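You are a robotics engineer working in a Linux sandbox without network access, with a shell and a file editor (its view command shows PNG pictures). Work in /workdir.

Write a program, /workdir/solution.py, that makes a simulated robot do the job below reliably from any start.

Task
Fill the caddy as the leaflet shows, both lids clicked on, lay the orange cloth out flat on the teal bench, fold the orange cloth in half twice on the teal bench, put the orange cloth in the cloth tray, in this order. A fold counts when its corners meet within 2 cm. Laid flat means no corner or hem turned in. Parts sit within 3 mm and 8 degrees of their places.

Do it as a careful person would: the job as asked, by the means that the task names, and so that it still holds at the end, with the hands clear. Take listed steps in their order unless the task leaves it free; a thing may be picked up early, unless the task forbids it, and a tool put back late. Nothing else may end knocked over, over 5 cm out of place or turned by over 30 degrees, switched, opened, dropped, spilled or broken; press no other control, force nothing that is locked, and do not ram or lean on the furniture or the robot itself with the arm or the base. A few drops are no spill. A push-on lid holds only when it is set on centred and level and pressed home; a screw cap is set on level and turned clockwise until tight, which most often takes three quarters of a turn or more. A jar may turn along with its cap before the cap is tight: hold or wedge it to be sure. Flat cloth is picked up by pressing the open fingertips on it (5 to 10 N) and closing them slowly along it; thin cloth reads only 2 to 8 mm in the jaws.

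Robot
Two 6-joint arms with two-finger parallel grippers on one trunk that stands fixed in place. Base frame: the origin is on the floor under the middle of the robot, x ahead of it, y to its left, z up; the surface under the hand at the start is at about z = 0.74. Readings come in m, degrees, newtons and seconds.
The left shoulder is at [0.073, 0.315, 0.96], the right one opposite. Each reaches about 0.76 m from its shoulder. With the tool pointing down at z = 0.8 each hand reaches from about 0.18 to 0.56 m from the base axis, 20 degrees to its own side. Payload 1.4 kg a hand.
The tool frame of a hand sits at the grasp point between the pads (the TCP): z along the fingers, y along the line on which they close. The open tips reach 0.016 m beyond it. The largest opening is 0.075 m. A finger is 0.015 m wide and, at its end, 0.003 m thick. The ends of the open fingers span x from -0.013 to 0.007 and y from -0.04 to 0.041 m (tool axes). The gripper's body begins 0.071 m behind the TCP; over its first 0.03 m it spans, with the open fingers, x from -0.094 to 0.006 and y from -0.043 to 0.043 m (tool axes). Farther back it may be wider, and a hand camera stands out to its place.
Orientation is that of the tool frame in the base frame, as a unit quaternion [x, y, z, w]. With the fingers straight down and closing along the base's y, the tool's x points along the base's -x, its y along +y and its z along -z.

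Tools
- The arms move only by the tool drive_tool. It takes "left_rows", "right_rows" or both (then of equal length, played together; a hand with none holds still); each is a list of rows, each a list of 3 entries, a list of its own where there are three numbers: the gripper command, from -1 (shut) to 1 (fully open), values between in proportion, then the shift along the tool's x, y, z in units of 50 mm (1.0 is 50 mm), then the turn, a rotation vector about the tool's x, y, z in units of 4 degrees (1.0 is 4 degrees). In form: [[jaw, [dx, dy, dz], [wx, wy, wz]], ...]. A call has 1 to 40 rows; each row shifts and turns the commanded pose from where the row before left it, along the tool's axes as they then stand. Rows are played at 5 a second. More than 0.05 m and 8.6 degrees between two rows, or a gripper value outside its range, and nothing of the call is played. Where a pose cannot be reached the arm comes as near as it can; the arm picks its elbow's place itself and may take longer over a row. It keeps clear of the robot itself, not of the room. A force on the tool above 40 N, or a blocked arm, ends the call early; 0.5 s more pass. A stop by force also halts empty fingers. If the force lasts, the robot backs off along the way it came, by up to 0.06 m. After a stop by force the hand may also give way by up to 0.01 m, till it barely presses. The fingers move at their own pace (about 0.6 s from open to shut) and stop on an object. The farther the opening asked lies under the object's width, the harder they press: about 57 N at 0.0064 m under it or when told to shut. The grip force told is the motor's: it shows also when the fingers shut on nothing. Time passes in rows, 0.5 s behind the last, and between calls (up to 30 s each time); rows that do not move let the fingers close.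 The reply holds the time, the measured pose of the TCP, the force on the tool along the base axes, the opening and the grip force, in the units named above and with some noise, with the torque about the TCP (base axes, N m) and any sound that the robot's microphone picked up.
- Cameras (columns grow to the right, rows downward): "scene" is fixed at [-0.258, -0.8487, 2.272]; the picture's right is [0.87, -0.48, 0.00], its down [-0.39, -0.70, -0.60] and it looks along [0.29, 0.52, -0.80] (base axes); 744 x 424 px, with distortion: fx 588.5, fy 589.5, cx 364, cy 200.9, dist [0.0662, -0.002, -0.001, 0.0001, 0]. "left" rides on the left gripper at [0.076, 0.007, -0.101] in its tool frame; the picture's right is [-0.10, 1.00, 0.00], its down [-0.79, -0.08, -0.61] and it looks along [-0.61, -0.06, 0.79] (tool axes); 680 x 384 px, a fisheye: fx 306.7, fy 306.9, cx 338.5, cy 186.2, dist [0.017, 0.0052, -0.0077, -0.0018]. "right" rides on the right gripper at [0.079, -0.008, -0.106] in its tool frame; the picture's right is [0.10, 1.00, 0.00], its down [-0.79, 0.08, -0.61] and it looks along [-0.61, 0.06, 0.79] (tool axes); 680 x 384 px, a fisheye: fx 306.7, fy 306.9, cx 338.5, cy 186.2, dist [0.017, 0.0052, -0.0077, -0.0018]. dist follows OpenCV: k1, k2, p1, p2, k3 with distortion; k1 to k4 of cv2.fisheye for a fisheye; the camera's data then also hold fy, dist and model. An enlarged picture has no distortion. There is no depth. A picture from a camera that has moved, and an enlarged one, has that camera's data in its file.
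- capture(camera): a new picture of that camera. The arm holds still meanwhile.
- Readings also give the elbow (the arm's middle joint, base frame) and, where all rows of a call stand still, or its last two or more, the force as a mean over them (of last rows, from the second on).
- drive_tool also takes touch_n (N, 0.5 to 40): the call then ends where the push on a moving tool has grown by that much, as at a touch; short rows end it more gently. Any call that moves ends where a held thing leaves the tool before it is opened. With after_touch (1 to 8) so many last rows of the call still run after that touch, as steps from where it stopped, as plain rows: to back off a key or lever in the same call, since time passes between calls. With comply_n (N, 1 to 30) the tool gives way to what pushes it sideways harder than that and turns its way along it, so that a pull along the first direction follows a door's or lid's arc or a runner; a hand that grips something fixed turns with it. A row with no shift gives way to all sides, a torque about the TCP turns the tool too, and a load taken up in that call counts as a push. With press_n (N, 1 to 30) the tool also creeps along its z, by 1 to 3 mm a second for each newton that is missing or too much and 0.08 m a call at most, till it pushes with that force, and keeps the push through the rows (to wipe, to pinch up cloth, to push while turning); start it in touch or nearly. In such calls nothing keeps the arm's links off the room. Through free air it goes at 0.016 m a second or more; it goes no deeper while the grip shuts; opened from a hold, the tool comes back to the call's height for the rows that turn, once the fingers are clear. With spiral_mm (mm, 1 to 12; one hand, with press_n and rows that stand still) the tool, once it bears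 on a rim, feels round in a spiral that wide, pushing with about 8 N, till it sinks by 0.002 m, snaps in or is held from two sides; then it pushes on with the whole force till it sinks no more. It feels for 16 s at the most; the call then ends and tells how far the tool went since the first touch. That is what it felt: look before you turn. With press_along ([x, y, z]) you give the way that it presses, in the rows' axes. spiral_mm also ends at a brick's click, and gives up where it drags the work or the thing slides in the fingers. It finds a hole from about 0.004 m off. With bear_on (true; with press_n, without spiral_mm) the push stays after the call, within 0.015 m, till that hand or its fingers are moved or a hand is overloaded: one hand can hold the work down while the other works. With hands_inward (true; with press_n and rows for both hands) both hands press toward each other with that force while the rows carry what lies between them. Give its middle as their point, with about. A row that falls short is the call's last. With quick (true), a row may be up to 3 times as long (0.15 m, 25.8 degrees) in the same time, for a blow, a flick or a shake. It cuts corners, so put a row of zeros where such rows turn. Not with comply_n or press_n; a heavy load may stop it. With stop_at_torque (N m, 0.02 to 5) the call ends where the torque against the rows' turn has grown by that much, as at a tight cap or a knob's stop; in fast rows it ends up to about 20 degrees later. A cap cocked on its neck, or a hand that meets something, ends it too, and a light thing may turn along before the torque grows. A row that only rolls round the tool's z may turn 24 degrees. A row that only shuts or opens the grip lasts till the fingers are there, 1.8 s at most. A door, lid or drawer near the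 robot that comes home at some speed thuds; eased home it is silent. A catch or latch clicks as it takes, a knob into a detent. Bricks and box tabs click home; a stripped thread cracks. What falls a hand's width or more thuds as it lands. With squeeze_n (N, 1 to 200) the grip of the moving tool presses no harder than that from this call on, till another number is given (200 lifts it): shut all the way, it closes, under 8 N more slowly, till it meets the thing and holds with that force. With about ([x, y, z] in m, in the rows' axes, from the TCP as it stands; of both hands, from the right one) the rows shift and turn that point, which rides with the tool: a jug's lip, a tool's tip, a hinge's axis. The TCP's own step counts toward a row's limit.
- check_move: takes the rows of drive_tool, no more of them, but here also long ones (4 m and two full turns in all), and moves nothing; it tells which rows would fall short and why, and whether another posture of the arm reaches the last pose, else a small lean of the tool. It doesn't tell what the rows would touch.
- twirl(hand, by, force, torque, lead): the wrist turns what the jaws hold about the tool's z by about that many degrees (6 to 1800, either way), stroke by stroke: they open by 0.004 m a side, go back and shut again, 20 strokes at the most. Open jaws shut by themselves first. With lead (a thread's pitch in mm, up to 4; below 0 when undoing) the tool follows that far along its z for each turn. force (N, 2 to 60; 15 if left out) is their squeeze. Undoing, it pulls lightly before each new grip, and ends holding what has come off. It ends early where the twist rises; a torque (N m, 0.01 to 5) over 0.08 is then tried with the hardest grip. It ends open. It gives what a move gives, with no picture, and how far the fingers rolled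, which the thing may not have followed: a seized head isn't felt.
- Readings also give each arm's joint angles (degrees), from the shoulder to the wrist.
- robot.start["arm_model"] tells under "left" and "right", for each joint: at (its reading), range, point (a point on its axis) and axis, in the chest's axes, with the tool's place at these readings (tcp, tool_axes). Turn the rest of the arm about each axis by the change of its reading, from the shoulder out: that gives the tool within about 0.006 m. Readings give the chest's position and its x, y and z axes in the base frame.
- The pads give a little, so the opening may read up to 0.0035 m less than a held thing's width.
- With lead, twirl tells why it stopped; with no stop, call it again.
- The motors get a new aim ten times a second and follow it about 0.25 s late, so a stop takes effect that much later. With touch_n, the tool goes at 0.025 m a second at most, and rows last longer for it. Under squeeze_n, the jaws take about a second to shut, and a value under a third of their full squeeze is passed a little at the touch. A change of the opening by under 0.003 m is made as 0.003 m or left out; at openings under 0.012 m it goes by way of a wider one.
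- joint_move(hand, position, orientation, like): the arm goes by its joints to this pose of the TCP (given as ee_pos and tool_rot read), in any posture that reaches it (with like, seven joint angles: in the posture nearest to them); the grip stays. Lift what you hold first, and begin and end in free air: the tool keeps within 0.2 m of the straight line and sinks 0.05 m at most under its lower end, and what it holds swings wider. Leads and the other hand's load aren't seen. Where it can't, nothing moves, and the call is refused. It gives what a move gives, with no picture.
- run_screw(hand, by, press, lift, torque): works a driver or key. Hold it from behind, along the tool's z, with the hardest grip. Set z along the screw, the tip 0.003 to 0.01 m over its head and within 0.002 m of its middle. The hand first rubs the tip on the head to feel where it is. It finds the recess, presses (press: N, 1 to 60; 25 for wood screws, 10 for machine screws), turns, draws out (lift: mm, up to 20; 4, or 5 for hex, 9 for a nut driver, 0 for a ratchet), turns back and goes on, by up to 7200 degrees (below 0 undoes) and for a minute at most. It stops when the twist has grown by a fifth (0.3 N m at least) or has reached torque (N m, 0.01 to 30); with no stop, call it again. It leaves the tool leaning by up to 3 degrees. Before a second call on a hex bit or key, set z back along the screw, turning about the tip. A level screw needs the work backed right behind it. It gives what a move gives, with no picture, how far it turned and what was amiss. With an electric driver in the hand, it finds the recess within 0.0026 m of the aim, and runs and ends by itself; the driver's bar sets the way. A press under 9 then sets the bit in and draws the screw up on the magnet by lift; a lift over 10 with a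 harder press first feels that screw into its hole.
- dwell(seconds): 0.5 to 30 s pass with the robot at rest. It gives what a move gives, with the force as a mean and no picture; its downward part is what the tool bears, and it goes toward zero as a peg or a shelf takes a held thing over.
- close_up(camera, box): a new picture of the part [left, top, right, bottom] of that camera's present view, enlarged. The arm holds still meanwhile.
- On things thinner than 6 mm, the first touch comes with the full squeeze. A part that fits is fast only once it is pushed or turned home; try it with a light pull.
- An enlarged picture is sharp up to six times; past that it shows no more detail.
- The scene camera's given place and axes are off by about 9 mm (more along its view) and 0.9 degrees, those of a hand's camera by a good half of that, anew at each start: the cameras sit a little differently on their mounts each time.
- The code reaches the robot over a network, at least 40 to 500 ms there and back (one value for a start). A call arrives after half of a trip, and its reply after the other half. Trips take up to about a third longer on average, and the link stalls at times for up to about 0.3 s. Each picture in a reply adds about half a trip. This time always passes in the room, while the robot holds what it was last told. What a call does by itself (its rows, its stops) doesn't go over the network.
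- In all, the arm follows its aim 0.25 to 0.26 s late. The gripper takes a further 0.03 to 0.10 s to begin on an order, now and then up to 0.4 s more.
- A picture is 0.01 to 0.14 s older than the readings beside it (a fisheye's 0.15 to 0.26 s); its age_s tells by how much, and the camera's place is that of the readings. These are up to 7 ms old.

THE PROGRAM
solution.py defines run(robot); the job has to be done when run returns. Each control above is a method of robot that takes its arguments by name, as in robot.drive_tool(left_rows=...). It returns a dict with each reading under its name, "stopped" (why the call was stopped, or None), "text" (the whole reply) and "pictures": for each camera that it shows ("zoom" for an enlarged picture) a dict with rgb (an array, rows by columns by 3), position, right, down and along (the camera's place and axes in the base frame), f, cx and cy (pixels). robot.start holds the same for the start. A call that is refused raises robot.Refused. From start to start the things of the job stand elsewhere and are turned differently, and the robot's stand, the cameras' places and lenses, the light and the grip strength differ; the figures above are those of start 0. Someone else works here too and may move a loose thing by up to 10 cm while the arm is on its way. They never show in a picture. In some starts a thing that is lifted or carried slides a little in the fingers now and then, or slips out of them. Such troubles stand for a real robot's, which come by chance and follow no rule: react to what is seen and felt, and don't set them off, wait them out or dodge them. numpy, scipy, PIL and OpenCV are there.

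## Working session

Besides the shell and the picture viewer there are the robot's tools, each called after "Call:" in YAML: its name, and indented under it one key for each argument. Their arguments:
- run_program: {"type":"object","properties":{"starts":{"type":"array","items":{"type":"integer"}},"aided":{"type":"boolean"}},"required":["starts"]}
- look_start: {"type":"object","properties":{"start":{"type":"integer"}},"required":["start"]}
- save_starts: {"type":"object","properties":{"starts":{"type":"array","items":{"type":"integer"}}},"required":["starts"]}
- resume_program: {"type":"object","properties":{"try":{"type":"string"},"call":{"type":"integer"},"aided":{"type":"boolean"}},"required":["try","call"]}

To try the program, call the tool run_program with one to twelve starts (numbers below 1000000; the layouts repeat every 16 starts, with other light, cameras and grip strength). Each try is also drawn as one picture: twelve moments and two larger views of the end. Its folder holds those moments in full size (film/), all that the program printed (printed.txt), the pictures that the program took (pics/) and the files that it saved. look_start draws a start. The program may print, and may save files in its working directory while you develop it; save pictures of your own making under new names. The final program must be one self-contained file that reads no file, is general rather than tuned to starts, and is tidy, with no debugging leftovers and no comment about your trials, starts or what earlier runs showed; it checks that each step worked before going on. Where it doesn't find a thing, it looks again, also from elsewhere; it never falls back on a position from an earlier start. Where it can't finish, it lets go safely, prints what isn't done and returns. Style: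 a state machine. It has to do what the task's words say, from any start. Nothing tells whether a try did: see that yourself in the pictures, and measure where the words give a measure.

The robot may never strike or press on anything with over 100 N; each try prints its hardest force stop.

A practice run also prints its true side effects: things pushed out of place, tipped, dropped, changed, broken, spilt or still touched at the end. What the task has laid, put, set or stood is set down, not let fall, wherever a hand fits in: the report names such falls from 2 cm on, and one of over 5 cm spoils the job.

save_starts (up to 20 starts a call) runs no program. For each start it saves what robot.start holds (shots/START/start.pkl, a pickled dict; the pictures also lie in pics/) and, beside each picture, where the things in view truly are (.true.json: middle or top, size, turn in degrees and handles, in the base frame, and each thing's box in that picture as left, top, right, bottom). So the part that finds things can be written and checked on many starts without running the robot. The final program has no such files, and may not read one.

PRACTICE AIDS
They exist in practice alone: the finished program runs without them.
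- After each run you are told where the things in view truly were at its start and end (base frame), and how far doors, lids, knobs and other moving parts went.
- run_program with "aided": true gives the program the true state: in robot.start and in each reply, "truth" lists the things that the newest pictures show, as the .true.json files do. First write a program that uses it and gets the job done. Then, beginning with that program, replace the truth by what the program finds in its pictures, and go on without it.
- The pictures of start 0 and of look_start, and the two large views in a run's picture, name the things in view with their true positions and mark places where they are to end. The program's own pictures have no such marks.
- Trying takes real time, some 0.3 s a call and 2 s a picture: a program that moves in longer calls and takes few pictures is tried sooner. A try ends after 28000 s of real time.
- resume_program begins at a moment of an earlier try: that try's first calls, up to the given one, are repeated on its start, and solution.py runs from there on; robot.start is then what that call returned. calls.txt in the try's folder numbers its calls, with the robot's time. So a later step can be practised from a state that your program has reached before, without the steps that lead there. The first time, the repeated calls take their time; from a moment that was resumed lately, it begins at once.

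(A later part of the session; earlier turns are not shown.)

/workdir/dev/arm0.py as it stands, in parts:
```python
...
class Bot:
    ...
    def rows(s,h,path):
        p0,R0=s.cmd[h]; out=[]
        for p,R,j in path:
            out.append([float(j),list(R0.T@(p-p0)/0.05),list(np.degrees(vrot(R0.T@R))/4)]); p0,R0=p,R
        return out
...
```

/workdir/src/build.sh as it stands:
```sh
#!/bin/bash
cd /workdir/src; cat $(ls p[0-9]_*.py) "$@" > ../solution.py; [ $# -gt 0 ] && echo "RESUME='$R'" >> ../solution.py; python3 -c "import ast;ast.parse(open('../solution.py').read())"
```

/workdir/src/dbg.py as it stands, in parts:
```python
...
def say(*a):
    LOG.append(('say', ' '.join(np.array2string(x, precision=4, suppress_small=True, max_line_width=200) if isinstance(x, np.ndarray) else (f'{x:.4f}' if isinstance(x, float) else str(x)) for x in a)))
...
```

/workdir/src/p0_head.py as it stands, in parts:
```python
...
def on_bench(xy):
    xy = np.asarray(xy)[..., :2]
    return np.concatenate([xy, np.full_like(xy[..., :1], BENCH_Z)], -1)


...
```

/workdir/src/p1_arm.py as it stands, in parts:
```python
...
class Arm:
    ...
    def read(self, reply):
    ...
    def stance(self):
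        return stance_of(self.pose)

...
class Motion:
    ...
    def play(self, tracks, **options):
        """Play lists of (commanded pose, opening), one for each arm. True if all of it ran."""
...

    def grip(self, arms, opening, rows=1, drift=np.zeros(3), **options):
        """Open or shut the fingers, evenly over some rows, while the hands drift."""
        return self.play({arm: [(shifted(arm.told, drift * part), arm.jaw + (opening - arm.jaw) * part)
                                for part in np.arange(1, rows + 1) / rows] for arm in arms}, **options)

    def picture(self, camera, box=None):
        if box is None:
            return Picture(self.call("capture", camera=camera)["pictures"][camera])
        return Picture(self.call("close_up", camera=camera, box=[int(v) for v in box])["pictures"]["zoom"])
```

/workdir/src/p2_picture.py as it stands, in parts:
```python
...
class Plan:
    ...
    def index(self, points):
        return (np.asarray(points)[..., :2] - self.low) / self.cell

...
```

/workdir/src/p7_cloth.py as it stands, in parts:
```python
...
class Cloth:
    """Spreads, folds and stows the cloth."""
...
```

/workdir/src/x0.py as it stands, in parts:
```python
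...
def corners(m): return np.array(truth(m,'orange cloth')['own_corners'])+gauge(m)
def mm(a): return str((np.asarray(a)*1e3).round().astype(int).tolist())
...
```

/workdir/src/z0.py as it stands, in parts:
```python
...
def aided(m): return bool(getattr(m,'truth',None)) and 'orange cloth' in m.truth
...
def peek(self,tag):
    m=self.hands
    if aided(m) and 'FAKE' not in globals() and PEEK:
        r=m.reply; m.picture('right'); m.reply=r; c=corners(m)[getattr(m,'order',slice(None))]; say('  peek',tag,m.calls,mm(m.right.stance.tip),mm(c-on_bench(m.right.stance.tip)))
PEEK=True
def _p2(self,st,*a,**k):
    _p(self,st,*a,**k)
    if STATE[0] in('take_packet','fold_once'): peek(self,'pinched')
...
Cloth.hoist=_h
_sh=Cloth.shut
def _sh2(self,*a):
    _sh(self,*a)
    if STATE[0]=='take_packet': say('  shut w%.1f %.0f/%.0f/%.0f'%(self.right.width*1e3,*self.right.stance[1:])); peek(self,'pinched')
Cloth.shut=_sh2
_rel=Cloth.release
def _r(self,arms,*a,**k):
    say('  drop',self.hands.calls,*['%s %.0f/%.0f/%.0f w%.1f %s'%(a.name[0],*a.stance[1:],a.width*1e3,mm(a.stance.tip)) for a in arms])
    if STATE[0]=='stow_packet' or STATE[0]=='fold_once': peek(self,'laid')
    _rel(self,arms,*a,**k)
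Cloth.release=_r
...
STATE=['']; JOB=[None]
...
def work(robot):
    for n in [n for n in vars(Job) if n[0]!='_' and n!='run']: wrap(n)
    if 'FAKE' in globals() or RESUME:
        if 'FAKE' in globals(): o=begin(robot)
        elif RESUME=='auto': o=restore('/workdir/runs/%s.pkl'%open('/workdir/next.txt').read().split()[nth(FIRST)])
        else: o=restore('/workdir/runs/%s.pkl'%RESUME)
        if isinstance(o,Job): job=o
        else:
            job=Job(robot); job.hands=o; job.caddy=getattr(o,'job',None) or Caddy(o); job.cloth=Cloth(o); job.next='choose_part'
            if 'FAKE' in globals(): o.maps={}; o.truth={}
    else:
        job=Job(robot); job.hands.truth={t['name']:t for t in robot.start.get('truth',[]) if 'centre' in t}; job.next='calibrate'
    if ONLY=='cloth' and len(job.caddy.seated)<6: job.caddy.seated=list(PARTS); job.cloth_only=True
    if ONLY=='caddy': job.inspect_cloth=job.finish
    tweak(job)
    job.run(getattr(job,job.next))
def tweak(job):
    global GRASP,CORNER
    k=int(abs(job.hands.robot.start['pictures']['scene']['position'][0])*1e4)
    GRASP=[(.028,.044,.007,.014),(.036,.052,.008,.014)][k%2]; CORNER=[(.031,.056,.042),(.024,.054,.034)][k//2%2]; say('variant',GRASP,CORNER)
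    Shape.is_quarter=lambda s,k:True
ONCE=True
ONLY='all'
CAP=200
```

```bash
cd /workdir/src; cat dbg.py x0.py; cat ../dev/s3.sh ../dev/dry.sh
```

```text
import pickle as _pk, time as _tm, os as _os, traceback as _tb
LOG = []
def log(*a):
    LOG.append(a)
def say(*a):
    LOG.append(('say', ' '.join(np.array2string(x, precision=4, suppress_small=True, max_line_width=200) if isinstance(x, np.ndarray) else (f'{x:.4f}' if isinstance(x, float) else str(x)) for x in a)))
def dump():
    _pk.dump(LOG, open('log.pkl', 'wb'))
    open('say.txt', 'w').write('\n'.join(e[1] for e in LOG if e[0] == 'say')+'\n')
_call = Motion.call
def _logged(self, control, **arguments):
    r = _call(self, control, **arguments)
    self.calls = getattr(self, 'calls', 0) + 1
    if r.get('truth'): self.truth = {**getattr(self,'truth',{}), **{t['name']: t for t in r['truth'] if 'centre' in t or 'bench' in t['name']}}
    LOG.append(('call', self.calls, control, arguments, r))
    return r
Motion.call = _logged
_look = Hands.look
def _looked(self, arm, *a, **k):
    p = _look(self, arm, *a, **k)
    LOG.append(('look', self.calls, arm.name, tuple(p.pose), tuple(p.tool), p.opening, self.survey.state.copy()))
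    return p
Hands.look = _looked
def truth(m, name):
    return {**{t['name']: t for t in m.robot.start.get('truth', []) if 'centre' in t or 'bench' in t['name']}, **getattr(m, 'truth', {})}[name]
def gauge(m):
    if 'centre' not in truth(m,'cloth tray'): m.truth['cloth tray']['centre']=m.truth['cloth tray']['top']
    return vec((m.survey.pose_of('caddy').p[:2] - truth(m, 'cleaning caddy')['centre'][:2] + m.survey.pose_of('tray').p[:2] - truth(m, 'cloth tray')['centre'][:2]) / 2, 0)
class _P(_pk.Pickler):
    def persistent_id(self, o):
        if o is _ROBOT[0]: return 'robot'
        if isinstance(o, type) and globals().get(o.__name__) is o and o.__module__ == __name__: return 'class:' + o.__name__
class _U(_pk.Unpickler):
    def persistent_load(self, i): return _ROBOT[0] if i == 'robot' else globals()[i[6:]]
_ROBOT = [None]
def checkpoint(m, obj=None, tag=''):
    say('checkpoint', m.calls, tag, 't=%.0f' % m.reply.get('time_s',0))
    reply, m.reply = m.reply, {k: v for k, v in m.reply.items() if k != 'pictures'}
    _P(open('ck%d.pkl' % m.calls, 'wb')).dump(obj or m); m.reply = reply
def restore(path):
    o = _U(open(path, 'rb')).load(); m = getattr(o, 'hands', o)
    m.__dict__.setdefault('maps',{}); m.__dict__.setdefault('snaps',0)
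    for a in m.arms.values(): a.__dict__.setdefault('astray', False); a.chain=Chain(_ROBOT[0].start['arm_model'][a.name], np.array(_ROBOT[0].start['chest position'])) if 'FAKE' in globals() else a.chain
    return o
def guarded(robot, work):
    _ROBOT[0] = robot
    try: work(robot)
    except Exception as e: say("EXC",repr(e),[(f.name,f.lineno) for f in _tb.extract_tb(e.__traceback__)][1:]); print("EXC",repr(e)[:150])
    finally: dump()
def run(robot): guarded(robot, work)
def corners(m): return np.array(truth(m,'orange cloth')['own_corners'])+gauge(m)
def mm(a): return str((np.asarray(a)*1e3).round().astype(int).tolist())
def tell(m,tag):
    t=truth(m,'orange cloth'); say(tag,m.calls,'open',t['lies_open'],'top',t['top_z'],mm(corners(m)))
def _js(s):
    import json; return json.load(open(f'/workdir/shots/{s}/pics/000_scene.true.json'))['things']
def layout(robot):
    if 'FAKE' in globals(): return FAKE
    def key(T): return np.array([t for t in T if t['name']=='orange cloth'][0]['own_corners'])
    k=int(np.argmin([np.abs(key(_js(s))-key(robot.start['truth'])).sum() for s in range(16)]))
    base=_pk.load(open(f'/workdir/shots/{k}/start.pkl','rb'))['pictures']['scene']
    return k+16*int(norm(np.array(base['position'])-robot.start['pictures']['scene']['position'])>1e-3)
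def begin(robot):
    """fresh: calibrate; resumed: the checkpoint whose hands stand as now"""
    import glob
    if 'FAKE' in globals():
        m=restore(glob.glob('/workdir/runs/018_start0/ck*.pkl')[0]); m.posts={}; m.variant=FAKE; m.stage=0
        for a in m.arms.values(): a.told=a.chain.forward(a.q)
        if _os.environ.get('XY'):
            X,Y=map(float,_os.environ['XY'].split(',')); m.survey.state[38:40]=X-.005,Y+.26; m.survey.state[41:43]=X-.105,Y-.4
            m.posts={n:Post(to_world(m.survey.pose_of('caddy'),vec(x,y,.006)),r,.1) for n,(x,y,r) in HOLES.items()}
        return m
    if RESUME=='auto':
        import glob
        q=np.array(robot.start['left_joint angles']+robot.start['right_joint angles']) if 'left_ee_pos' in robot.start else None
        run,call=eval(open('/workdir/next.txt').read())[nth(FIRST)]; ck=sorted(glob.glob('/workdir/runs/%s/ck*.pkl'%run),key=lambda f:int(f.split('ck')[-1][:-4])); m=restore([f for f in ck if int(f.split('ck')[-1][:-4])<=call][-1])
        m.calls=call; m.call('dwell',seconds=.5)
        for a in m.arms.values(): a.jaw=a.width*(a.width>.005); a.astray=True; m.regain(a)
        return m
    if RESUME: return restore('/workdir/runs/%s.pkl'%RESUME)
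    m=Hands(robot); m.variant=layout(robot); m.stage=0; m.calibrate()
    m.truth={**{t['name']:t for t in robot.start['truth'] if 'centre' in t},**m.truth}; checkpoint(m); return m
for d in $(ls -d /workdir/runs/$1_start* | sort -t t -k3 -n); do echo "== ${d##*/} $(grep variant $d/say.txt | cut -c9-) $(grep -o 'checkpoint [0-9]* [a-z]*_[a-z]*' $d/say.txt | grep -v choose | awk '{printf "%s", ($3=="scrape_corner"?"X":$3=="fold_once"?" F" $2 " ":substr($3,1,1))}')"; grep -E "^see (pack|tray)|TROU|EXC|CAP|far|peek|shut|flaps" $d/say.txt | sed -E "s/ blunt \[[^]]*\]//; s/ top / t/; s/ U0.... at \[[^]]*\]//; s/, /,/g; s/ cam \[[^]]*\]//; s/^ +//; s/peek //; s/open 0...//" | cut -c1-150; done
for k in "$@"; do b=$((k%16)); n=$(ls ../runs/018_start$b/ck* | grep -o 'ck[0-9]*' | tr -d ck); echo "== $k"; K=$k python3 fake.py 018_start$b $n v | grep -E "${G:-EXC|calls|UNRE|pinch}" | cut -c1-${W:-60} | awk '{printf "%s | ", $0} END {print ""}'; done
```

```bash
cd /workdir/src; grep -n "drift" p*.py; python3 - <<'E'
s=open('p1_arm.py').read()
a=s.index('    def grip(self'); b=s.index('    def picture(self')
s=s[:a]+'''    def grip(self, arms, opening, rows=1, **options):
        """Open or shut the fingers, evenly over some rows."""
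        return self.play({arm: [(arm.told, jaw) for jaw in np.linspace(arm.jaw, opening, rows + 1)[1:]] for arm in arms}, **options)

'''+s[b:]
open('p1_arm.py','w').write(s)
s=open('z0.py').read()
s=s.replace("if n[0]!='_' and n!='run']","if n[0]!='_' and n not in('run','find_cloth')]")
a=s.index('def _p2('); b=s.index('_sh=Cloth.shut')
s=s[:a]+'''_cf=Cloth.check_flaps
def _c(self,arm,out):
    if 'FAKE' in globals(): return
    self.flaps=None
    try: _cf(self,arm,out)
    finally:
        m=self.hands; txt=''
        if aided(m): c=corners(m)[getattr(m,'order',slice(None))]; txt=mm((c-on_bench(arm.stance.tip))[[0,3] if arm.name=='left' else [1,2]])
        if self.flaps is not None: say('  flaps',arm.name[0],m.calls,'w%.1f'%(arm.width*1e3),mm(self.flaps[0]),self.flaps[1].round().astype(int).tolist(),txt)
Cloth.check_flaps=_c
'''+s[b:]
s=s.replace("; peek(self,'pinched')\nCloth.shut","\nCloth.shut")
s=s.replace("    if STATE[0]=='stow_packet' or STATE[0]=='fold_once': peek(self,'laid')\n","")
a=s.index('def tweak(job):')
s=s[:a]+'''def tweak(job): pass
ONCE=False
ONLY='all'
CAP=800
'''
open('z0.py','w').write(s)
E
grep -n "grip(" p*.py | head -30; sed -i "s/^ONLY='all'/ONLY='cloth'/" z0.py; R= ./build.sh dbg.py x0.py z0.py; cd ../dev; S='[(.09,.11,10),(.152,.152),(.152,.152),(.152,.152),(.152,.152),(.076,.076),(.076,.076)]' XY=.54,0 G="TROU|EXC|calls|done|drop|pinch|shut|see" W=150 bash dry.sh 0 | tr '|' '\n'
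```

```text
p1_arm.py:373:    def grip(self, arms, opening, rows=1, drift=np.zeros(3), **options):
p1_arm.py:374:        """Open or shut the fingers, evenly over some rows, while the hands drift."""
p1_arm.py:375:        return self.play({arm: [(shifted(arm.told, drift * part), arm.jaw + (opening - arm.jaw) * part)
p1_arm.py:373:    def grip(self, arms, opening, rows=1, **options):
p6_caddy.py:143:        hands.grip([arm], 2 * kind.radius + 0.006, 2)
p6_caddy.py:144:        hands.grip([arm], 0.0, squeeze_n=kind.squeeze)
p6_caddy.py:258:        hands.grip([arm], self._opening(name, [arm.pose, clear]), squeeze_n=200)
p6_caddy.py:266:            hands.grip([arm], min(arm.width + 0.008, OPEN), squeeze_n=200)
p7_cloth.py:122:        hands.grip(arms, 0.0)
p7_cloth.py:151:            if hands.grip(arms, 0.0, rows) and hands.grip(arms, 0.0, 2):
p7_cloth.py:167:        self.hands.grip(arms, opening, 4)
p7_cloth.py:380:        hands.grip(self.both, 0.04, 4)
== 0
Not done: lay the cloth out flat; fold the cloth twice; put the cloth in the tray. 
 calls 441 t 947 
   drop 50 l -62/-0/-0 w2.0 [293, 37, 765] r 16/0/0 w2.0 [293, -226, 765] 
   drop 96 l -90/-0/-0 w2.0 [354, 50, 752] 
      seen 104 [137, 152] 
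      seen 106 [165, 123] 
      seen 108 [150, 149] 
   drop 109 r 82/0/-35 w2.0 [355, 53, 764] 
   drop 142 l -3/32/0 w2.0 [612, 37, 765] r -111/-16/0 w2.0 [612, -226, 765] 
   drop 167 l -45/-0/0 w2.0 [293, 37, 765] r 9/0/0 w2.0 [293, -226, 765] 
 TROUBLE inspect_cloth 176 IndexError('pop from empty list') [('find_cloth', 2104), ('_s', 2286)]  
 TROUBLE inspect_cloth 188 IndexError('pop from empty list') [('find_cloth', 2104), ('_s', 2286)]  
 TROUBLE inspect_cloth 200 IndexError('pop from empty list') [('find_cloth', 2104), ('_s', 2286)]  
 TROUBLE inspect_cloth 210 IndexError('pop from empty list') [('find_cloth', 2104), ('_s', 2286)]  
 TROUBLE inspect_cloth 222 IndexError('pop from empty list') [('find_cloth', 2104), ('_s', 2286)]  
 TROUBLE inspect_cloth 234 IndexError('pop from empty list') [('find_cloth', 2104), ('_s', 2286)]  
 TROUBLE inspect_cloth 246 IndexError('pop from empty list') [('find_cloth', 2104), ('_s', 2286)]  
 TROUBLE inspect_cloth 256 IndexError('pop from empty list') [('find_cloth', 2104), ('_s', 2286)]  
 TROUBLE inspect_cloth 268 IndexError('pop from empty list') [('find_cloth', 2104), ('_s', 2286)]  
 TROUBLE inspect_cloth 280 IndexError('pop from empty list') [('find_cloth', 2104), ('_s', 2286)]  
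 TROUBLE inspect_cloth 292 IndexError('pop from empty list') [('find_cloth', 2104), ('_s', 2286)]  
 TROUBLE inspect_cloth 302 IndexError('pop from empty list') [('find_cloth', 2104), ('_s', 2286)]  
 TROUBLE inspect_cloth 314 IndexError('pop from empty list') [('find_cloth', 2104), ('_s', 2286)]  
 TROUBLE inspect_cloth 326 IndexError('pop from empty list') [('find_cloth', 2104), ('_s', 2286)]  
 TROUBLE inspect_cloth 338 IndexError('pop from empty list') [('find_cloth', 2104), ('_s', 2286)]  
 TROUBLE inspect_cloth 348 IndexError('pop from empty list') [('find_cloth', 2104), ('_s', 2286)]  
 TROUBLE inspect_cloth 360 IndexError('pop from empty list') [('find_cloth', 2104), ('_s', 2286)]  
 TROUBLE inspect_cloth 372 IndexError('pop from empty list') [('find_cloth', 2104), ('_s', 2286)]  
 TROUBLE inspect_cloth 384 IndexError('pop from empty list') [('find_cloth', 2104), ('_s', 2286)]  
 TROUBLE inspect_cloth 394 IndexError('pop from empty list') [('find_cloth', 2104), ('_s', 2286)]  
 TROUBLE inspect_cloth 406 IndexError('pop from empty list') [('find_cloth', 2104), ('_s', 2286)]  
 TROUBLE inspect_cloth 418 IndexError('pop from empty list') [('find_cloth', 2104), ('_s', 2286)]  
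 TROUBLE inspect_cloth 430 IndexError('pop from empty list') [('find_cloth', 2104), ('_s', 2286)]  
 TROUBLE inspect_cloth 440 IndexError('pop from empty list') [('find_cloth', 2104), ('_s', 2286)]  
 TROUBLE inspect_cloth 452 IndexError('pop from empty list') [('find_cloth', 2104), ('_s', 2286)]  
 TROUBLE inspect_cloth 464 IndexError('pop from empty list') [('find_cloth', 2104), ('_s', 2286)]  
 
```

```bash
cd /workdir/src; cat p4_hands.py p5_parts.py
```

```text
# ------------------------------------------------------------ looking and going

CRUISE = 0.95
ARM_GAP = 0.012
VIEWS = ((0, 0, 0, 0.36), (-50, 10, 15, 0.30), (45, 25, -15, 0.33), (-20, 35, 0, 0.40), (25, -8, 20, 0.30),
         (-75, 0, -15, 0.33), (70, 5, 10, 0.32))
YAW_STEPS, LEAN_STEPS = (grid.ravel() for grid in np.meshgrid(np.arange(-120.0, 121, 6), np.arange(-60.0, 81, 4)))
SHELF = Plan((0.13, -0.25), (0.75, 0.8), 0.003)
Post = namedtuple("Post", "foot radius height")


class Hands(Motion):
    """Motion that is guided by the hand cameras."""

    def __init__(self, robot):
        super().__init__(robot)
        self.survey = Survey(self.arms.values())
        self.left, self.right = self.arms["left"], self.arms["right"]
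        self.own = {self.left: "caddy", self.right: "tray"}
        self.posts, self.maps = {}, {}

    def look(self, arm, box=None, fixtures=(), search=False):
        """A posed picture; the named fixtures in it refine the calibration."""
        picture = self.survey.adopt(self.picture(arm.name, box), arm)
        picture.shows = [name for name in fixtures if self.survey.observe(picture, name, search)]
        return picture

    @staticmethod
    def viewing(arm, target, rot, distance, down=17.0, aside=0.0):
        """The tool's pose from which a target shows at these angles from the fingers' direction."""
        sight = unit(vec(-np.tan(np.radians(down)), np.tan(np.radians(aside)), 1))
        return Pose(target - rot @ (sight * distance + arm.mount.p), rot)

    @staticmethod
    def bearing(arm, point):
        return heading(point - arm.chain.base)

    def gaps(self, points, ignore=()):
        """How far points are from the fixed things, the robot's platform and the standing parts."""
        x, y, z = np.moveaxis(to_local(self.survey.pose_of("caddy"), points), -1, 0)
        caddy, tray = FIXTURES["caddy"], FIXTURES["tray"]
        across = np.abs(to_local(self.survey.pose_of("tray"), points)[..., :2]).max(-1)
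        gaps = {"caddy": np.maximum.reduce([np.abs(x) - caddy.half[0], np.abs(y) - caddy.half[1], z - caddy.height]),
                "leaflet": np.maximum.reduce([0.05 + 0.6 * z - 0.8 * x, -0.19 - y, z - 0.26]),
                "walls": np.minimum(0.29 - x, 0.37 - y),
                "platform": norm(np.maximum(points[..., ::2] - PLATFORM_EDGE, 0)) - 0.008,
                "tray": np.maximum(np.abs(across - tray.half[0] + 0.003) - 0.003, z - tray.height)}
        for name, (foot, radius, height) in self.posts.items():
            gaps[name] = np.maximum(norm(points[..., :2] - foot[:2]) - radius, points[..., 2] - foot[2] - height)
        cells = tuple(np.moveaxis(np.clip(SHELF.index(points), 0, np.array(SHELF.xy.shape[:2]) - 1).astype(int), -1, 0))
        if "covered" in self.maps:
            gaps["leaflet"] = np.maximum(gaps["leaflet"], self.maps["covered"][cells] - 0.3 * z - 0.005)
        if "cloth" in self.maps:
            gaps["cloth"] = np.maximum(self.maps["cloth"][cells] + 0.004, z - 0.055)
        return np.minimum.reduce([gap for name, gap in gaps.items() if name not in ignore])

    def clearance(self, arm, poses, opening, ignore=()):
        """How far a hand keeps from all things at each of several poses; only the fingers may touch the bench."""
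        fingers, body = (carried(poses, points) for points in hand_points(opening))
        forearm = self.gaps(arm.balls(poses)[..., 5:, :]) - BALL_RADII[5:]
        return np.concatenate([self.gaps(fingers, ignore), self.gaps(body), body[..., 2] - BENCH_Z, forearm], -1).min(-1)

    def stances(self, wishes, opening, sag=0.0, gap=ARM_GAP):
        """The stances nearest to the wished ones that are in reach and clear of all things and of each other."""
        options = []
        for arm, (tip, yaw, lean, roll) in wishes.items():
            yaws, leans = yaw + YAW_STEPS, lean + LEAN_STEPS
            poses = tipped(tip, yaws, leans, roll)
            costs = np.hypot(arm.strictness * YAW_STEPS, 1.3 * LEAN_STEPS)
            costs = 0.3 * costs if arm.laden else costs + 30 * (leans < -0.5)
            good = np.flatnonzero(arm.comfortable(poses, sag) & (leans > (-40 if arm.laden else -15)))
            clear = self.clearance(arm, picked(poses, good), arm.width if arm.laden else opening)
            if np.all(clear < 0):
                raise Trouble(f"the {arm.name} hand finds no room at {np.round(tip, 3)}")
            costs[good] = np.hypot(costs[good], 8000 * np.maximum(0.012 - clear, 0))
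            good = good[clear >= 0]
            options.append((costs[good] ** 2, yaws[good], leans[good], arm.balls(picked(poses, good))))
        options += [(np.zeros(1), None, None, arm.balls(arm.pose)[None]) for arm in self.own if arm not in wishes]
        return {arm: wishes[arm]._replace(yaw=yaws[i], lean=leans[i])
                for arm, (_, yaws, leans, _), i in zip(wishes, options, self._pair(*options, gap))}

    @staticmethod
    def _pair(first, second, gap):
        """The cheapest pair of two arms' options in which they keep clear of each other."""
        order = np.argsort(first[0][:, None] + second[0], axis=None)
        for start in range(0, min(len(order), 100000), 2000):
            i, j = np.divmod(order[start:start + 2000], len(second[0]))
            clear = np.flatnonzero(apart(first[3][i], second[3][j]) > gap)
            if len(clear):
                return i[clear[0]], j[clear[0]]
        raise Trouble("the hands would meet")

    def _course(self, ways, gap):
        """Joint readings along lists of wished stances, and the index of the wish that each is on its way to."""
        knots = {arm: np.array([vec(*stance) for stance in (arm.stance, *way)]) for arm, way in ways.items()}
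        for way in knots.values():
            way[:, 3] = np.unwrap(way[:, 3], period=360)
        lengths = np.max([norm(np.diff(way, axis=0) * np.repeat([1, 0.002], 3)) for way in knots.values()], 0)
        paths, legs, last = {arm: [] for arm in ways}, [], {arm: way[0] for arm, way in knots.items()}
        for i, length in enumerate(lengths):
            for part in np.linspace(0, 1, int(length / 0.04) + 2)[1:]:
                wishes = {arm: way[i] + (way[i + 1] - way[i]) * part for arm, way in knots.items()}
                stay = 0.0 if (i, part) == (len(lengths) - 1, 1) else 0.3
                wishes = {arm: Stance(wish[:3], *(wish + (last[arm] - wish) * stay)[3:5], wish[5]) for arm, wish in wishes.items()}
                for arm, stance in self.stances(wishes, max(arm.jaw for arm in ways), gap=gap).items():
                    last[arm] = vec(*stance)
                    paths[arm].append(arm.solve(tipped(*stance)))
                legs.append(i)
        return paths, legs

    def sweep(self, ways, step=0.015, **options):
        """Take the fingertips through lists of wished stances, with more room if the robot finds the arms too near."""
        for gap in ARM_GAP + np.array([0.0, 0.015, 0.03]):
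            paths, legs = self._course(ways, gap)
            if self.through(paths, step, **options):
                return
            if self.reply["stopped"]:
                break
            leg = legs[np.argmin(sum(norm(path - arm.q) for arm, path in paths.items()))]
            ways, step = {arm: way[leg:] for arm, way in ways.items()}, step * 0.7
        raise Trouble(f"a move was stopped: {self.reply['stopped'] or 'out of reach'}")

    def raised(self, arm, pose, height):
        """A reachable pose at least this high, over or else behind the given one."""
        lifted = shifted(pose, UP * max(height - pose.p[2], 0))
        yaw = self.bearing(arm, pose.p)
        for back, lean in itertools.product((0, 0.03, 0.06, 0.1, 0.15), (0, 8, 16, 25)):
            goal = Pose(lifted.p - towards(yaw) * back, turn(towards(yaw - 90) * np.radians(lean)) @ pose.R)
            if arm.reaches(goal):
                return goal
        raise Trouble(f"the {arm.name} hand has no room above {np.round(pose.p, 3)}")

    def swing(self, goals, step, detour=True, **options):
        """Turn each joint evenly, both arms together or one first, so that they keep clear of each other."""
        ways = {arm: np.linspace(arm.q, arm.joints_for(goals[arm]) if arm in goals else arm.q, 11) for arm in self.own}
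        left, right = (arm.balls(stacked([arm.true_pose(q, arm.errors) for q in way])) for arm, way in ways.items())
        gaps, even = apart(left[:, None], right), np.arange(11)
        early, late = np.minimum(np.arange(21), 10), np.maximum(np.arange(21) - 10, 0)
        timing = max(((even, even), (early, late), (late, early)), key=lambda t: min(gaps[t][1:-1].min(), 2 * ARM_GAP))
        if detour and gaps[timing].min() < min(gaps[0, 0], ARM_GAP) - 0.008 and not any(arm.laden for arm in ways):
            homes = {arm: self.home(arm) for arm in self.own}
            return self.swing(homes, step, False) and self.swing(goals, step, False, **options)
        return self.through({arm: ways[arm][steps[1:]] for arm, steps in zip(ways, timing) if arm in goals}, step,
                            **options)

    def travel(self, goals, height=CRUISE, **options):
        """Go up, across and down to the goals."""
        overs = {arm: self.raised(arm, goal, height) for arm, goal in goals.items()}
        low = any(goal.p[2] < height for goal in goals.values())
        for pace in (0.025, 0.015, 0.01):
            ups = {arm: self.raised(arm, arm.pose, height) for arm in goals if arm.pose.p[2] < height - 0.02}
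            if ((not ups or self.straight(ups, pace)) and self.swing(overs, 1.6 * pace, **({} if low else options))
                    and (not low or self.straight(goals, pace, **options))):
                return
            if self.reply["stopped"]:
                break
        raise Trouble(f"a move was stopped: {self.reply['stopped'] or 'out of reach'}")

    @staticmethod
    def home(arm):
        """A pose on the hand's own side, high over the bench's front edge."""
        yaw = np.sign(arm.chain.base[1]) * 25
        return Pose(vec(arm.chain.base[:2], 1.0) + towards(yaw) * 0.24, pointing(yaw))

    def park(self, *arms):
        self.travel({arm: self.home(arm) for arm in arms}, jaws=OPEN)

    def find_fixtures(self):
        """Look about until each hand has seen its own fingers and, roughly, the fixture on its side."""
        blind, places = set(self.own), {}
        for aside, out, yaw in ((0, 0.22, 0), (0.1, 0.22, 25), (-0.1, 0.22, -25), (0, 0.3, 0), (0.1, 0.27, -40),
                                (-0.1, 0.27, 40), (0, 0.18, 50), (0, 0.18, -50)):
            arms = [arm for arm in self.own if arm in blind or arm not in places]
            if not arms:
                break
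            self.travel({arm: Pose(vec(arm.chain.base[:2] + [out, aside], 1.0), pointing(yaw, 8)) for arm in arms},
                        jaws=OPEN, rest=1)
            for arm in arms:
                picture = self.look(arm)
                if arm in blind and self.survey.observe_fingers(picture):
                    blind.remove(arm)
                place = self.survey.match(picture, self.own[arm])
                if place is not None:
                    places[arm] = vec(place[:2], BENCH_Z)
        if len(places) < len(self.own):
            raise Trouble("the caddy or the tray was not found")
        return places

    def fixture_view(self, arm, target, swing, lean, roll, distance):
        tray, yaw = self.own[arm] == "tray", self.bearing(arm, target) + swing * np.sign(arm.chain.base[1])
        for more, farther, down in itertools.product((0, 10, 20), (0, 0.04, -0.03), (19, 25)):
            rot = turn(towards(yaw) * np.radians(roll)) @ pointing(yaw, lean + more)
            goal = self.viewing(arm, target, rot, distance + farther + 0.04 * tray, down + 6 * tray)
            if goal.p[2] > 0.9 and arm.comfortable(goal):
                return goal
        return None

    def calibrate(self):
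        """Look at the fixtures from many sides, which tells how the arms truly stand."""
        places, seen = self.find_fixtures(), dict.fromkeys(self.own, 0)
        for view in VIEWS * 2:
            goals = {arm: self.fixture_view(arm, places[arm], *view) for arm in self.own if seen[arm] < 6}
            goals = {arm: goal for arm, goal in goals.items() if goal is not None}
            if goals:
                self.travel(goals, 0.9, rest=1)
            for arm in goals:
                if self.look(arm, fixtures=[self.own[arm]], search=True).shows:
                    places[arm] = self.survey.pose_of(self.own[arm]).p
                    seen[arm] += 1
        if min(seen.values()) < 3:
            raise Trouble("the caddy or the tray was not seen clearly")
        for arm, other in ((self.left, self.right), (self.right, self.left)):
            self.park(other)
            self.look_across(arm, self.own[other])
        self.park(self.right)

    def look_across(self, arm, name):
        """Look at the other hand's fixture, which ties the two arms' calibrations together."""
        target, side = self.survey.pose_of(name).p, np.sign(arm.chain.base[1])
        for spot in ((0.33, 0.02 * side), (0.42, 0.08 * side), (0.25, 0.0)):
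            yaw = heading(target - vec(spot, 0))
            goal = Pose(vec(spot, 1.02), pointing(yaw, 25))
            if arm.comfortable(goal):
                self.travel({arm: goal}, rest=1)
                if self.look(arm, fixtures=[name], search=True).shows:
                    return


# ------------------------------------------------------------- seeing the parts

def stands(pose):
    return pose.R[2, 2] > 0.7


class Kind:
    """A turned part: its colours, its profile of (height, radius) in mm, and how it is held and seated."""

    def __init__(self, colours, profile, hold, squeeze, on="caddy", seat=0.005):
        self.colours, self.hold, self.squeeze, self.on, self.seat = colours, hold, squeeze, on, seat
        self.heights, self.radii = np.array(profile).T / 1000
        self.height, self.radius = self.heights[-1], self.radii.max()
        self.rings = joined([circle(UP * z, r, int(r * 2400)) for z, r in zip(self.heights, self.radii)])

    def radius_at(self, z):
        return np.interp(z, self.heights + 1e-9 * np.arange(len(self.heights)), self.radii)

    def depth(self, points):
        """How far points lie inside the part, in its own axes."""
        z = points[..., 2]
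        return np.minimum(self.radius_at(z) - norm(points[..., :2]), np.minimum(z, self.height - z))

    def lying(self, middle, way):
        """The part's pose on its side, with its middle over a point and its top end that way."""
        along = towards(way)
        return Pose(on_bench(middle) + UP * self.radius - along * self.height / 2, np.column_stack([-UP, towards(way + 90), along]))

    def at_rest(self, pose):
        """The nearest pose in which the part rests on the bench."""
        if stands(pose):
            return upright(on_bench(pose.p))
        return self.lying(to_world(pose, UP * self.height / 2), heading(pose.R[:, 2]))

    def outline(self, eye):
        """The silhouette and a flat top's rim as seen from a point, in the part's own axes."""
        pieces = [self.rings]
        for z, r, rise, growth in zip(self.heights, self.radii, np.diff(self.heights), np.diff(self.radii)):
            cosine = (r + growth / rise * (eye[2] - z)) / norm(eye[:2]) if rise > 0.003 else 1
            for out in towards(heading(eye) + np.degrees(np.arccos(cosine)) * np.array([1, -1])) if abs(cosine) < 1 else ():
                start = out * r + UP * z
                pieces.append(segment(start, start + out * growth + UP * rise, -out, 0.002, 0.001))
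        outline = joined(pieces)
        rays = outline.points[:, None] + unit(eye - outline.points)[:, None] * np.linspace(-0.03, 0.03, 81)[:, None]
        on_top = (outline.points[:, 2] > self.height - 0.0015) & (self.height < 0.02)
        return Outline(*(rows[(self.depth(rays).max(1) < 0.00005) | on_top] for rows in outline))


PARTS = {
    "dispenser": Kind(("blue", "pale"), [(0, 21), (1, 22), (52, 22), (59, 15), (59, 17), (66, 17), (66, 13.4),
                                         (73.3, 13.4), (75, 11.7)], 0.036, 25),
    "steel lid": Kind(("bare",), [(0, 17), (14, 17), (15, 16)], 0.0105, 35, "dispenser", 0.069),
    "tube": Kind(("pale",), [(0, 12.3), (0.7, 13), (67, 13), (68, 12.3), (68, 10.6), (75, 10.6), (75, 8.2), (79, 7.8)],
                 0.046, 20),
    "green lid": Kind(("green",), [(0, 13.5), (14, 13.5), (15, 12.5)], 0.0105, 35, "tube", 0.073),
    "dropper": Kind(("yellow", "pale"), [(0, 14), (1, 15), (55.5, 15), (62.5, 8.5), (73, 8.5), (73, 3.3), (90, 1.5)],
                    0.038, 20),
    "blower": Kind(("red",), [(0, 16), (1, 17), (22, 17), (32, 20.3), (42, 21), (54, 18.5), (66, 9), (66, 6.4),
                              (99, 2.2)], 0.04, 28)}
STANDING = vec(0.005, 0.005, 0.0005, 0.005, 0.005)
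LYING = vec(0.002, 0.008, 0.006, 0.15, 0.06)


def fit_part(pictures, kind, pose, spread, blocked, reaches=(8, 6, 4, 3, 2, 1.5, 1.5), width=1.0):
    """Fit a part's pose to its edges in some pictures; gives it and the share of the edges that agree.

    The spread tells how far the pose may be off: three shifts and two tilts, in the part's axes. A soft part may be
    squeezed to a smaller width along its y.
    """
    information, offset, start = np.diag(spread ** -2), np.zeros(5), pose
    scale, outlines = vec(1, min((width + 0.0015) / (2 * kind.radius), 1), 1), []
    for picture in pictures:
        outline = kind.outline(to_local(pose, picture.pose.p) / scale)
        shows = ~blocked(to_world(pose, outline.points), picture.pose.p)
        outlines.append(Outline(*(rows[shows] * scale for rows in outline)))
    for reach in reaches:
        found = [picture.edges(picture.tints, placed(pose, outline), reach * picture.zoom, 2.0)
                 for picture, outline in zip(pictures, outlines)]
        zooms = np.hstack([[picture.zoom] * len(edges.misses) for picture, edges in zip(pictures, found)])
        misses = np.hstack([edges.misses for edges in found]) / zooms
        slopes = np.vstack([np.hstack([edges.slopes @ start.R, cross(edges.points - pose.p, edges.slopes) @ start.R[:, :2]])
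                            for edges in found]) / zooms[:, None]
        step = robust_step(misses, slopes, offset, information, reach / 3, 0.25 * reach)[0]
        offset += step
        pose = Pose(to_world(start, offset[:3]), start.R @ turn(vec(offset[3:], 0)))
    return pose, np.sum(np.abs(misses + slopes @ step) < 0.7) / max(sum(edges.tried for edges in found), 30)


class Parts:
    """Finds the parts and keeps track of their poses."""

    def __init__(self, hands):
        self.hands, self.poses = hands, {}

    def note(self, name, pose):
        """Record where a part stands, or with None that it is not known to stand anywhere."""
        self.poses.pop(name, None)
        self.hands.posts.pop(name, None)
        if pose is not None:
            points = to_world(pose, PARTS[name].rings.points)
            foot = vec(to_world(pose, UP * PARTS[name].height / 2)[:2], points[:, 2].min())
            self.poses[name] = pose
            self.hands.posts[name] = Post(foot, norm((points - foot)[:, :2]).max(), np.ptp(points[:, 2]))

    def look(self, arm, held):
        """A picture whose pose is refined by as much of the caddy as the parts leave to be seen."""
        picture = self.hands.look(arm)
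        clear = picture.clear.copy()
        for name, pose in {**self.poses, **held}.items():
            picture.hide(to_world(pose, PARTS[name].rings.points * 1.06))
        picture.shows, picture.clear = self.hands.survey.observe(picture, "caddy"), clear
        return picture

    def fit(self, pictures, name, pose, spread=None, extra=(), **options):
        """Fit a part's pose, leaving out the edges that the caddy and the other parts hide."""
        caddy, others = self.hands.survey.pose_of("caddy"), {**self.poses, **dict(extra)}
        others.pop(name, None)
        if spread is None:
            spread = STANDING if stands(pose) else LYING

        def blocked(points, eye):
            rays = points[:, None] + unit(eye - points)[:, None] * np.arange(0, 0.13, 0.003)[:, None]
            depths = [PARTS[other].depth(to_local(at, rays)) + 0.001 for other, at in others.items()]
            depths.append((vec(FIXTURES["caddy"].half, FIXTURES["caddy"].height + 0.001) - np.abs(to_local(caddy, rays))).min(-1))
            return np.max(depths, (0, 2)) > 0

        return fit_part(pictures, PARTS[name], pose, spread, blocked, **options)

    @staticmethod
    def _likeness(pictures, kind, z, shapes):
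        """For each shape and each place, how well the pictures agree that this is the part's section at a height."""
        views = np.array([picture.read(np.dstack([
            sum(picture.colour(colour) * share for colour, share in zip(kind.colours, (1, 0.5))), picture.colour("teal"),
            picture.clear]) * picture.clear[..., None], SHELF.pixels(picture, BENCH_Z + z)) for picture in pictures])
        own, teal = views[..., 0].sum(0) / (views[..., 2].sum(0) + 0.3), views[..., 1].max(0)
        kernels = [(np.float32(depth > 0.002), np.float32(np.abs(depth + 0.0065) < 0.0035)) for depth in shapes]
        return np.array([cv2.filter2D(own - teal, -1, core / core.sum()) + cv2.filter2D(teal - 0.5 * own, -1, 0.5 * rim / rim.sum())
                         for core, rim in kernels])

    def _candidates(self, pictures, name):
        """The likeliest poses of a part on the bench, with their scores: standing, or if it is long also lying."""
        kind = PARTS[name]
        around = on_bench((np.moveaxis(np.indices((43, 43)), 0, -1) - 21) * SHELF.cell)
        levels = [kind.height] if kind.height < 0.02 else (0.008, 0.02, 0.035, 0.05)
        standing = np.mean([self._likeness(pictures, kind, z, [kind.radius_at(z) - norm(around[..., :2])]) for z in levels], 0)
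        groups = [(standing, [upright(on_bench(np.zeros(2)))])]
        if kind.height > 0.02:
            poses = [kind.lying(np.zeros(2), way) for way in range(0, 360, 15)]
            shapes = [kind.depth(to_local(pose, around + UP * kind.radius)) for pose in poses]
            groups.append((self._likeness(pictures, kind, kind.radius, shapes), poses))
        for scores, poses in groups:
            scores[:, self.hands.gaps(on_bench(SHELF.xy) + UP * 0.001, [name, "cloth"]) < 0.006] = -1
            for _ in range(3):
                which, *cell = best = np.unravel_index(scores.argmax(), scores.shape)
                if scores[best] > 0.5:
                    yield min(scores[best], 1), shifted(poses[which], vec(SHELF.place(cell), 0))
                scores[np.abs(np.arange(len(poses)) - which) < 4] -= norm(SHELF.xy - SHELF.place(cell)) < 0.025

    def detect(self, pictures, name):
        """A part's pose on the bench, or None."""
        best = 0.33, None
        for score, pose in self._candidates(pictures, name):
            pose, share = self.fit(pictures, name, pose)
            best = max(best, (share * score, PARTS[name].at_rest(pose)), key=lambda found: found[0])
        return best[1]

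    def chart(self, pictures):
        """Map how far each place is from the cloth, and from anything large that covers the bench."""
        orange, teal = (np.max([SHELF.view(picture, picture.colour(name), BENCH_Z) for picture in pictures], 0) > 0.5
                        for name in ("orange", "teal"))
        for name, patch, size in (("cloth", orange & ~teal, 5), ("covered", ~teal, 19)):
            patch = cv2.morphologyEx(np.uint8(patch), cv2.MORPH_OPEN, np.ones((size, size)))
            self.hands.maps[name] = np.minimum(cv2.distanceTransform(1 - patch, cv2.DIST_L2, 3) * SHELF.cell, 1)
```

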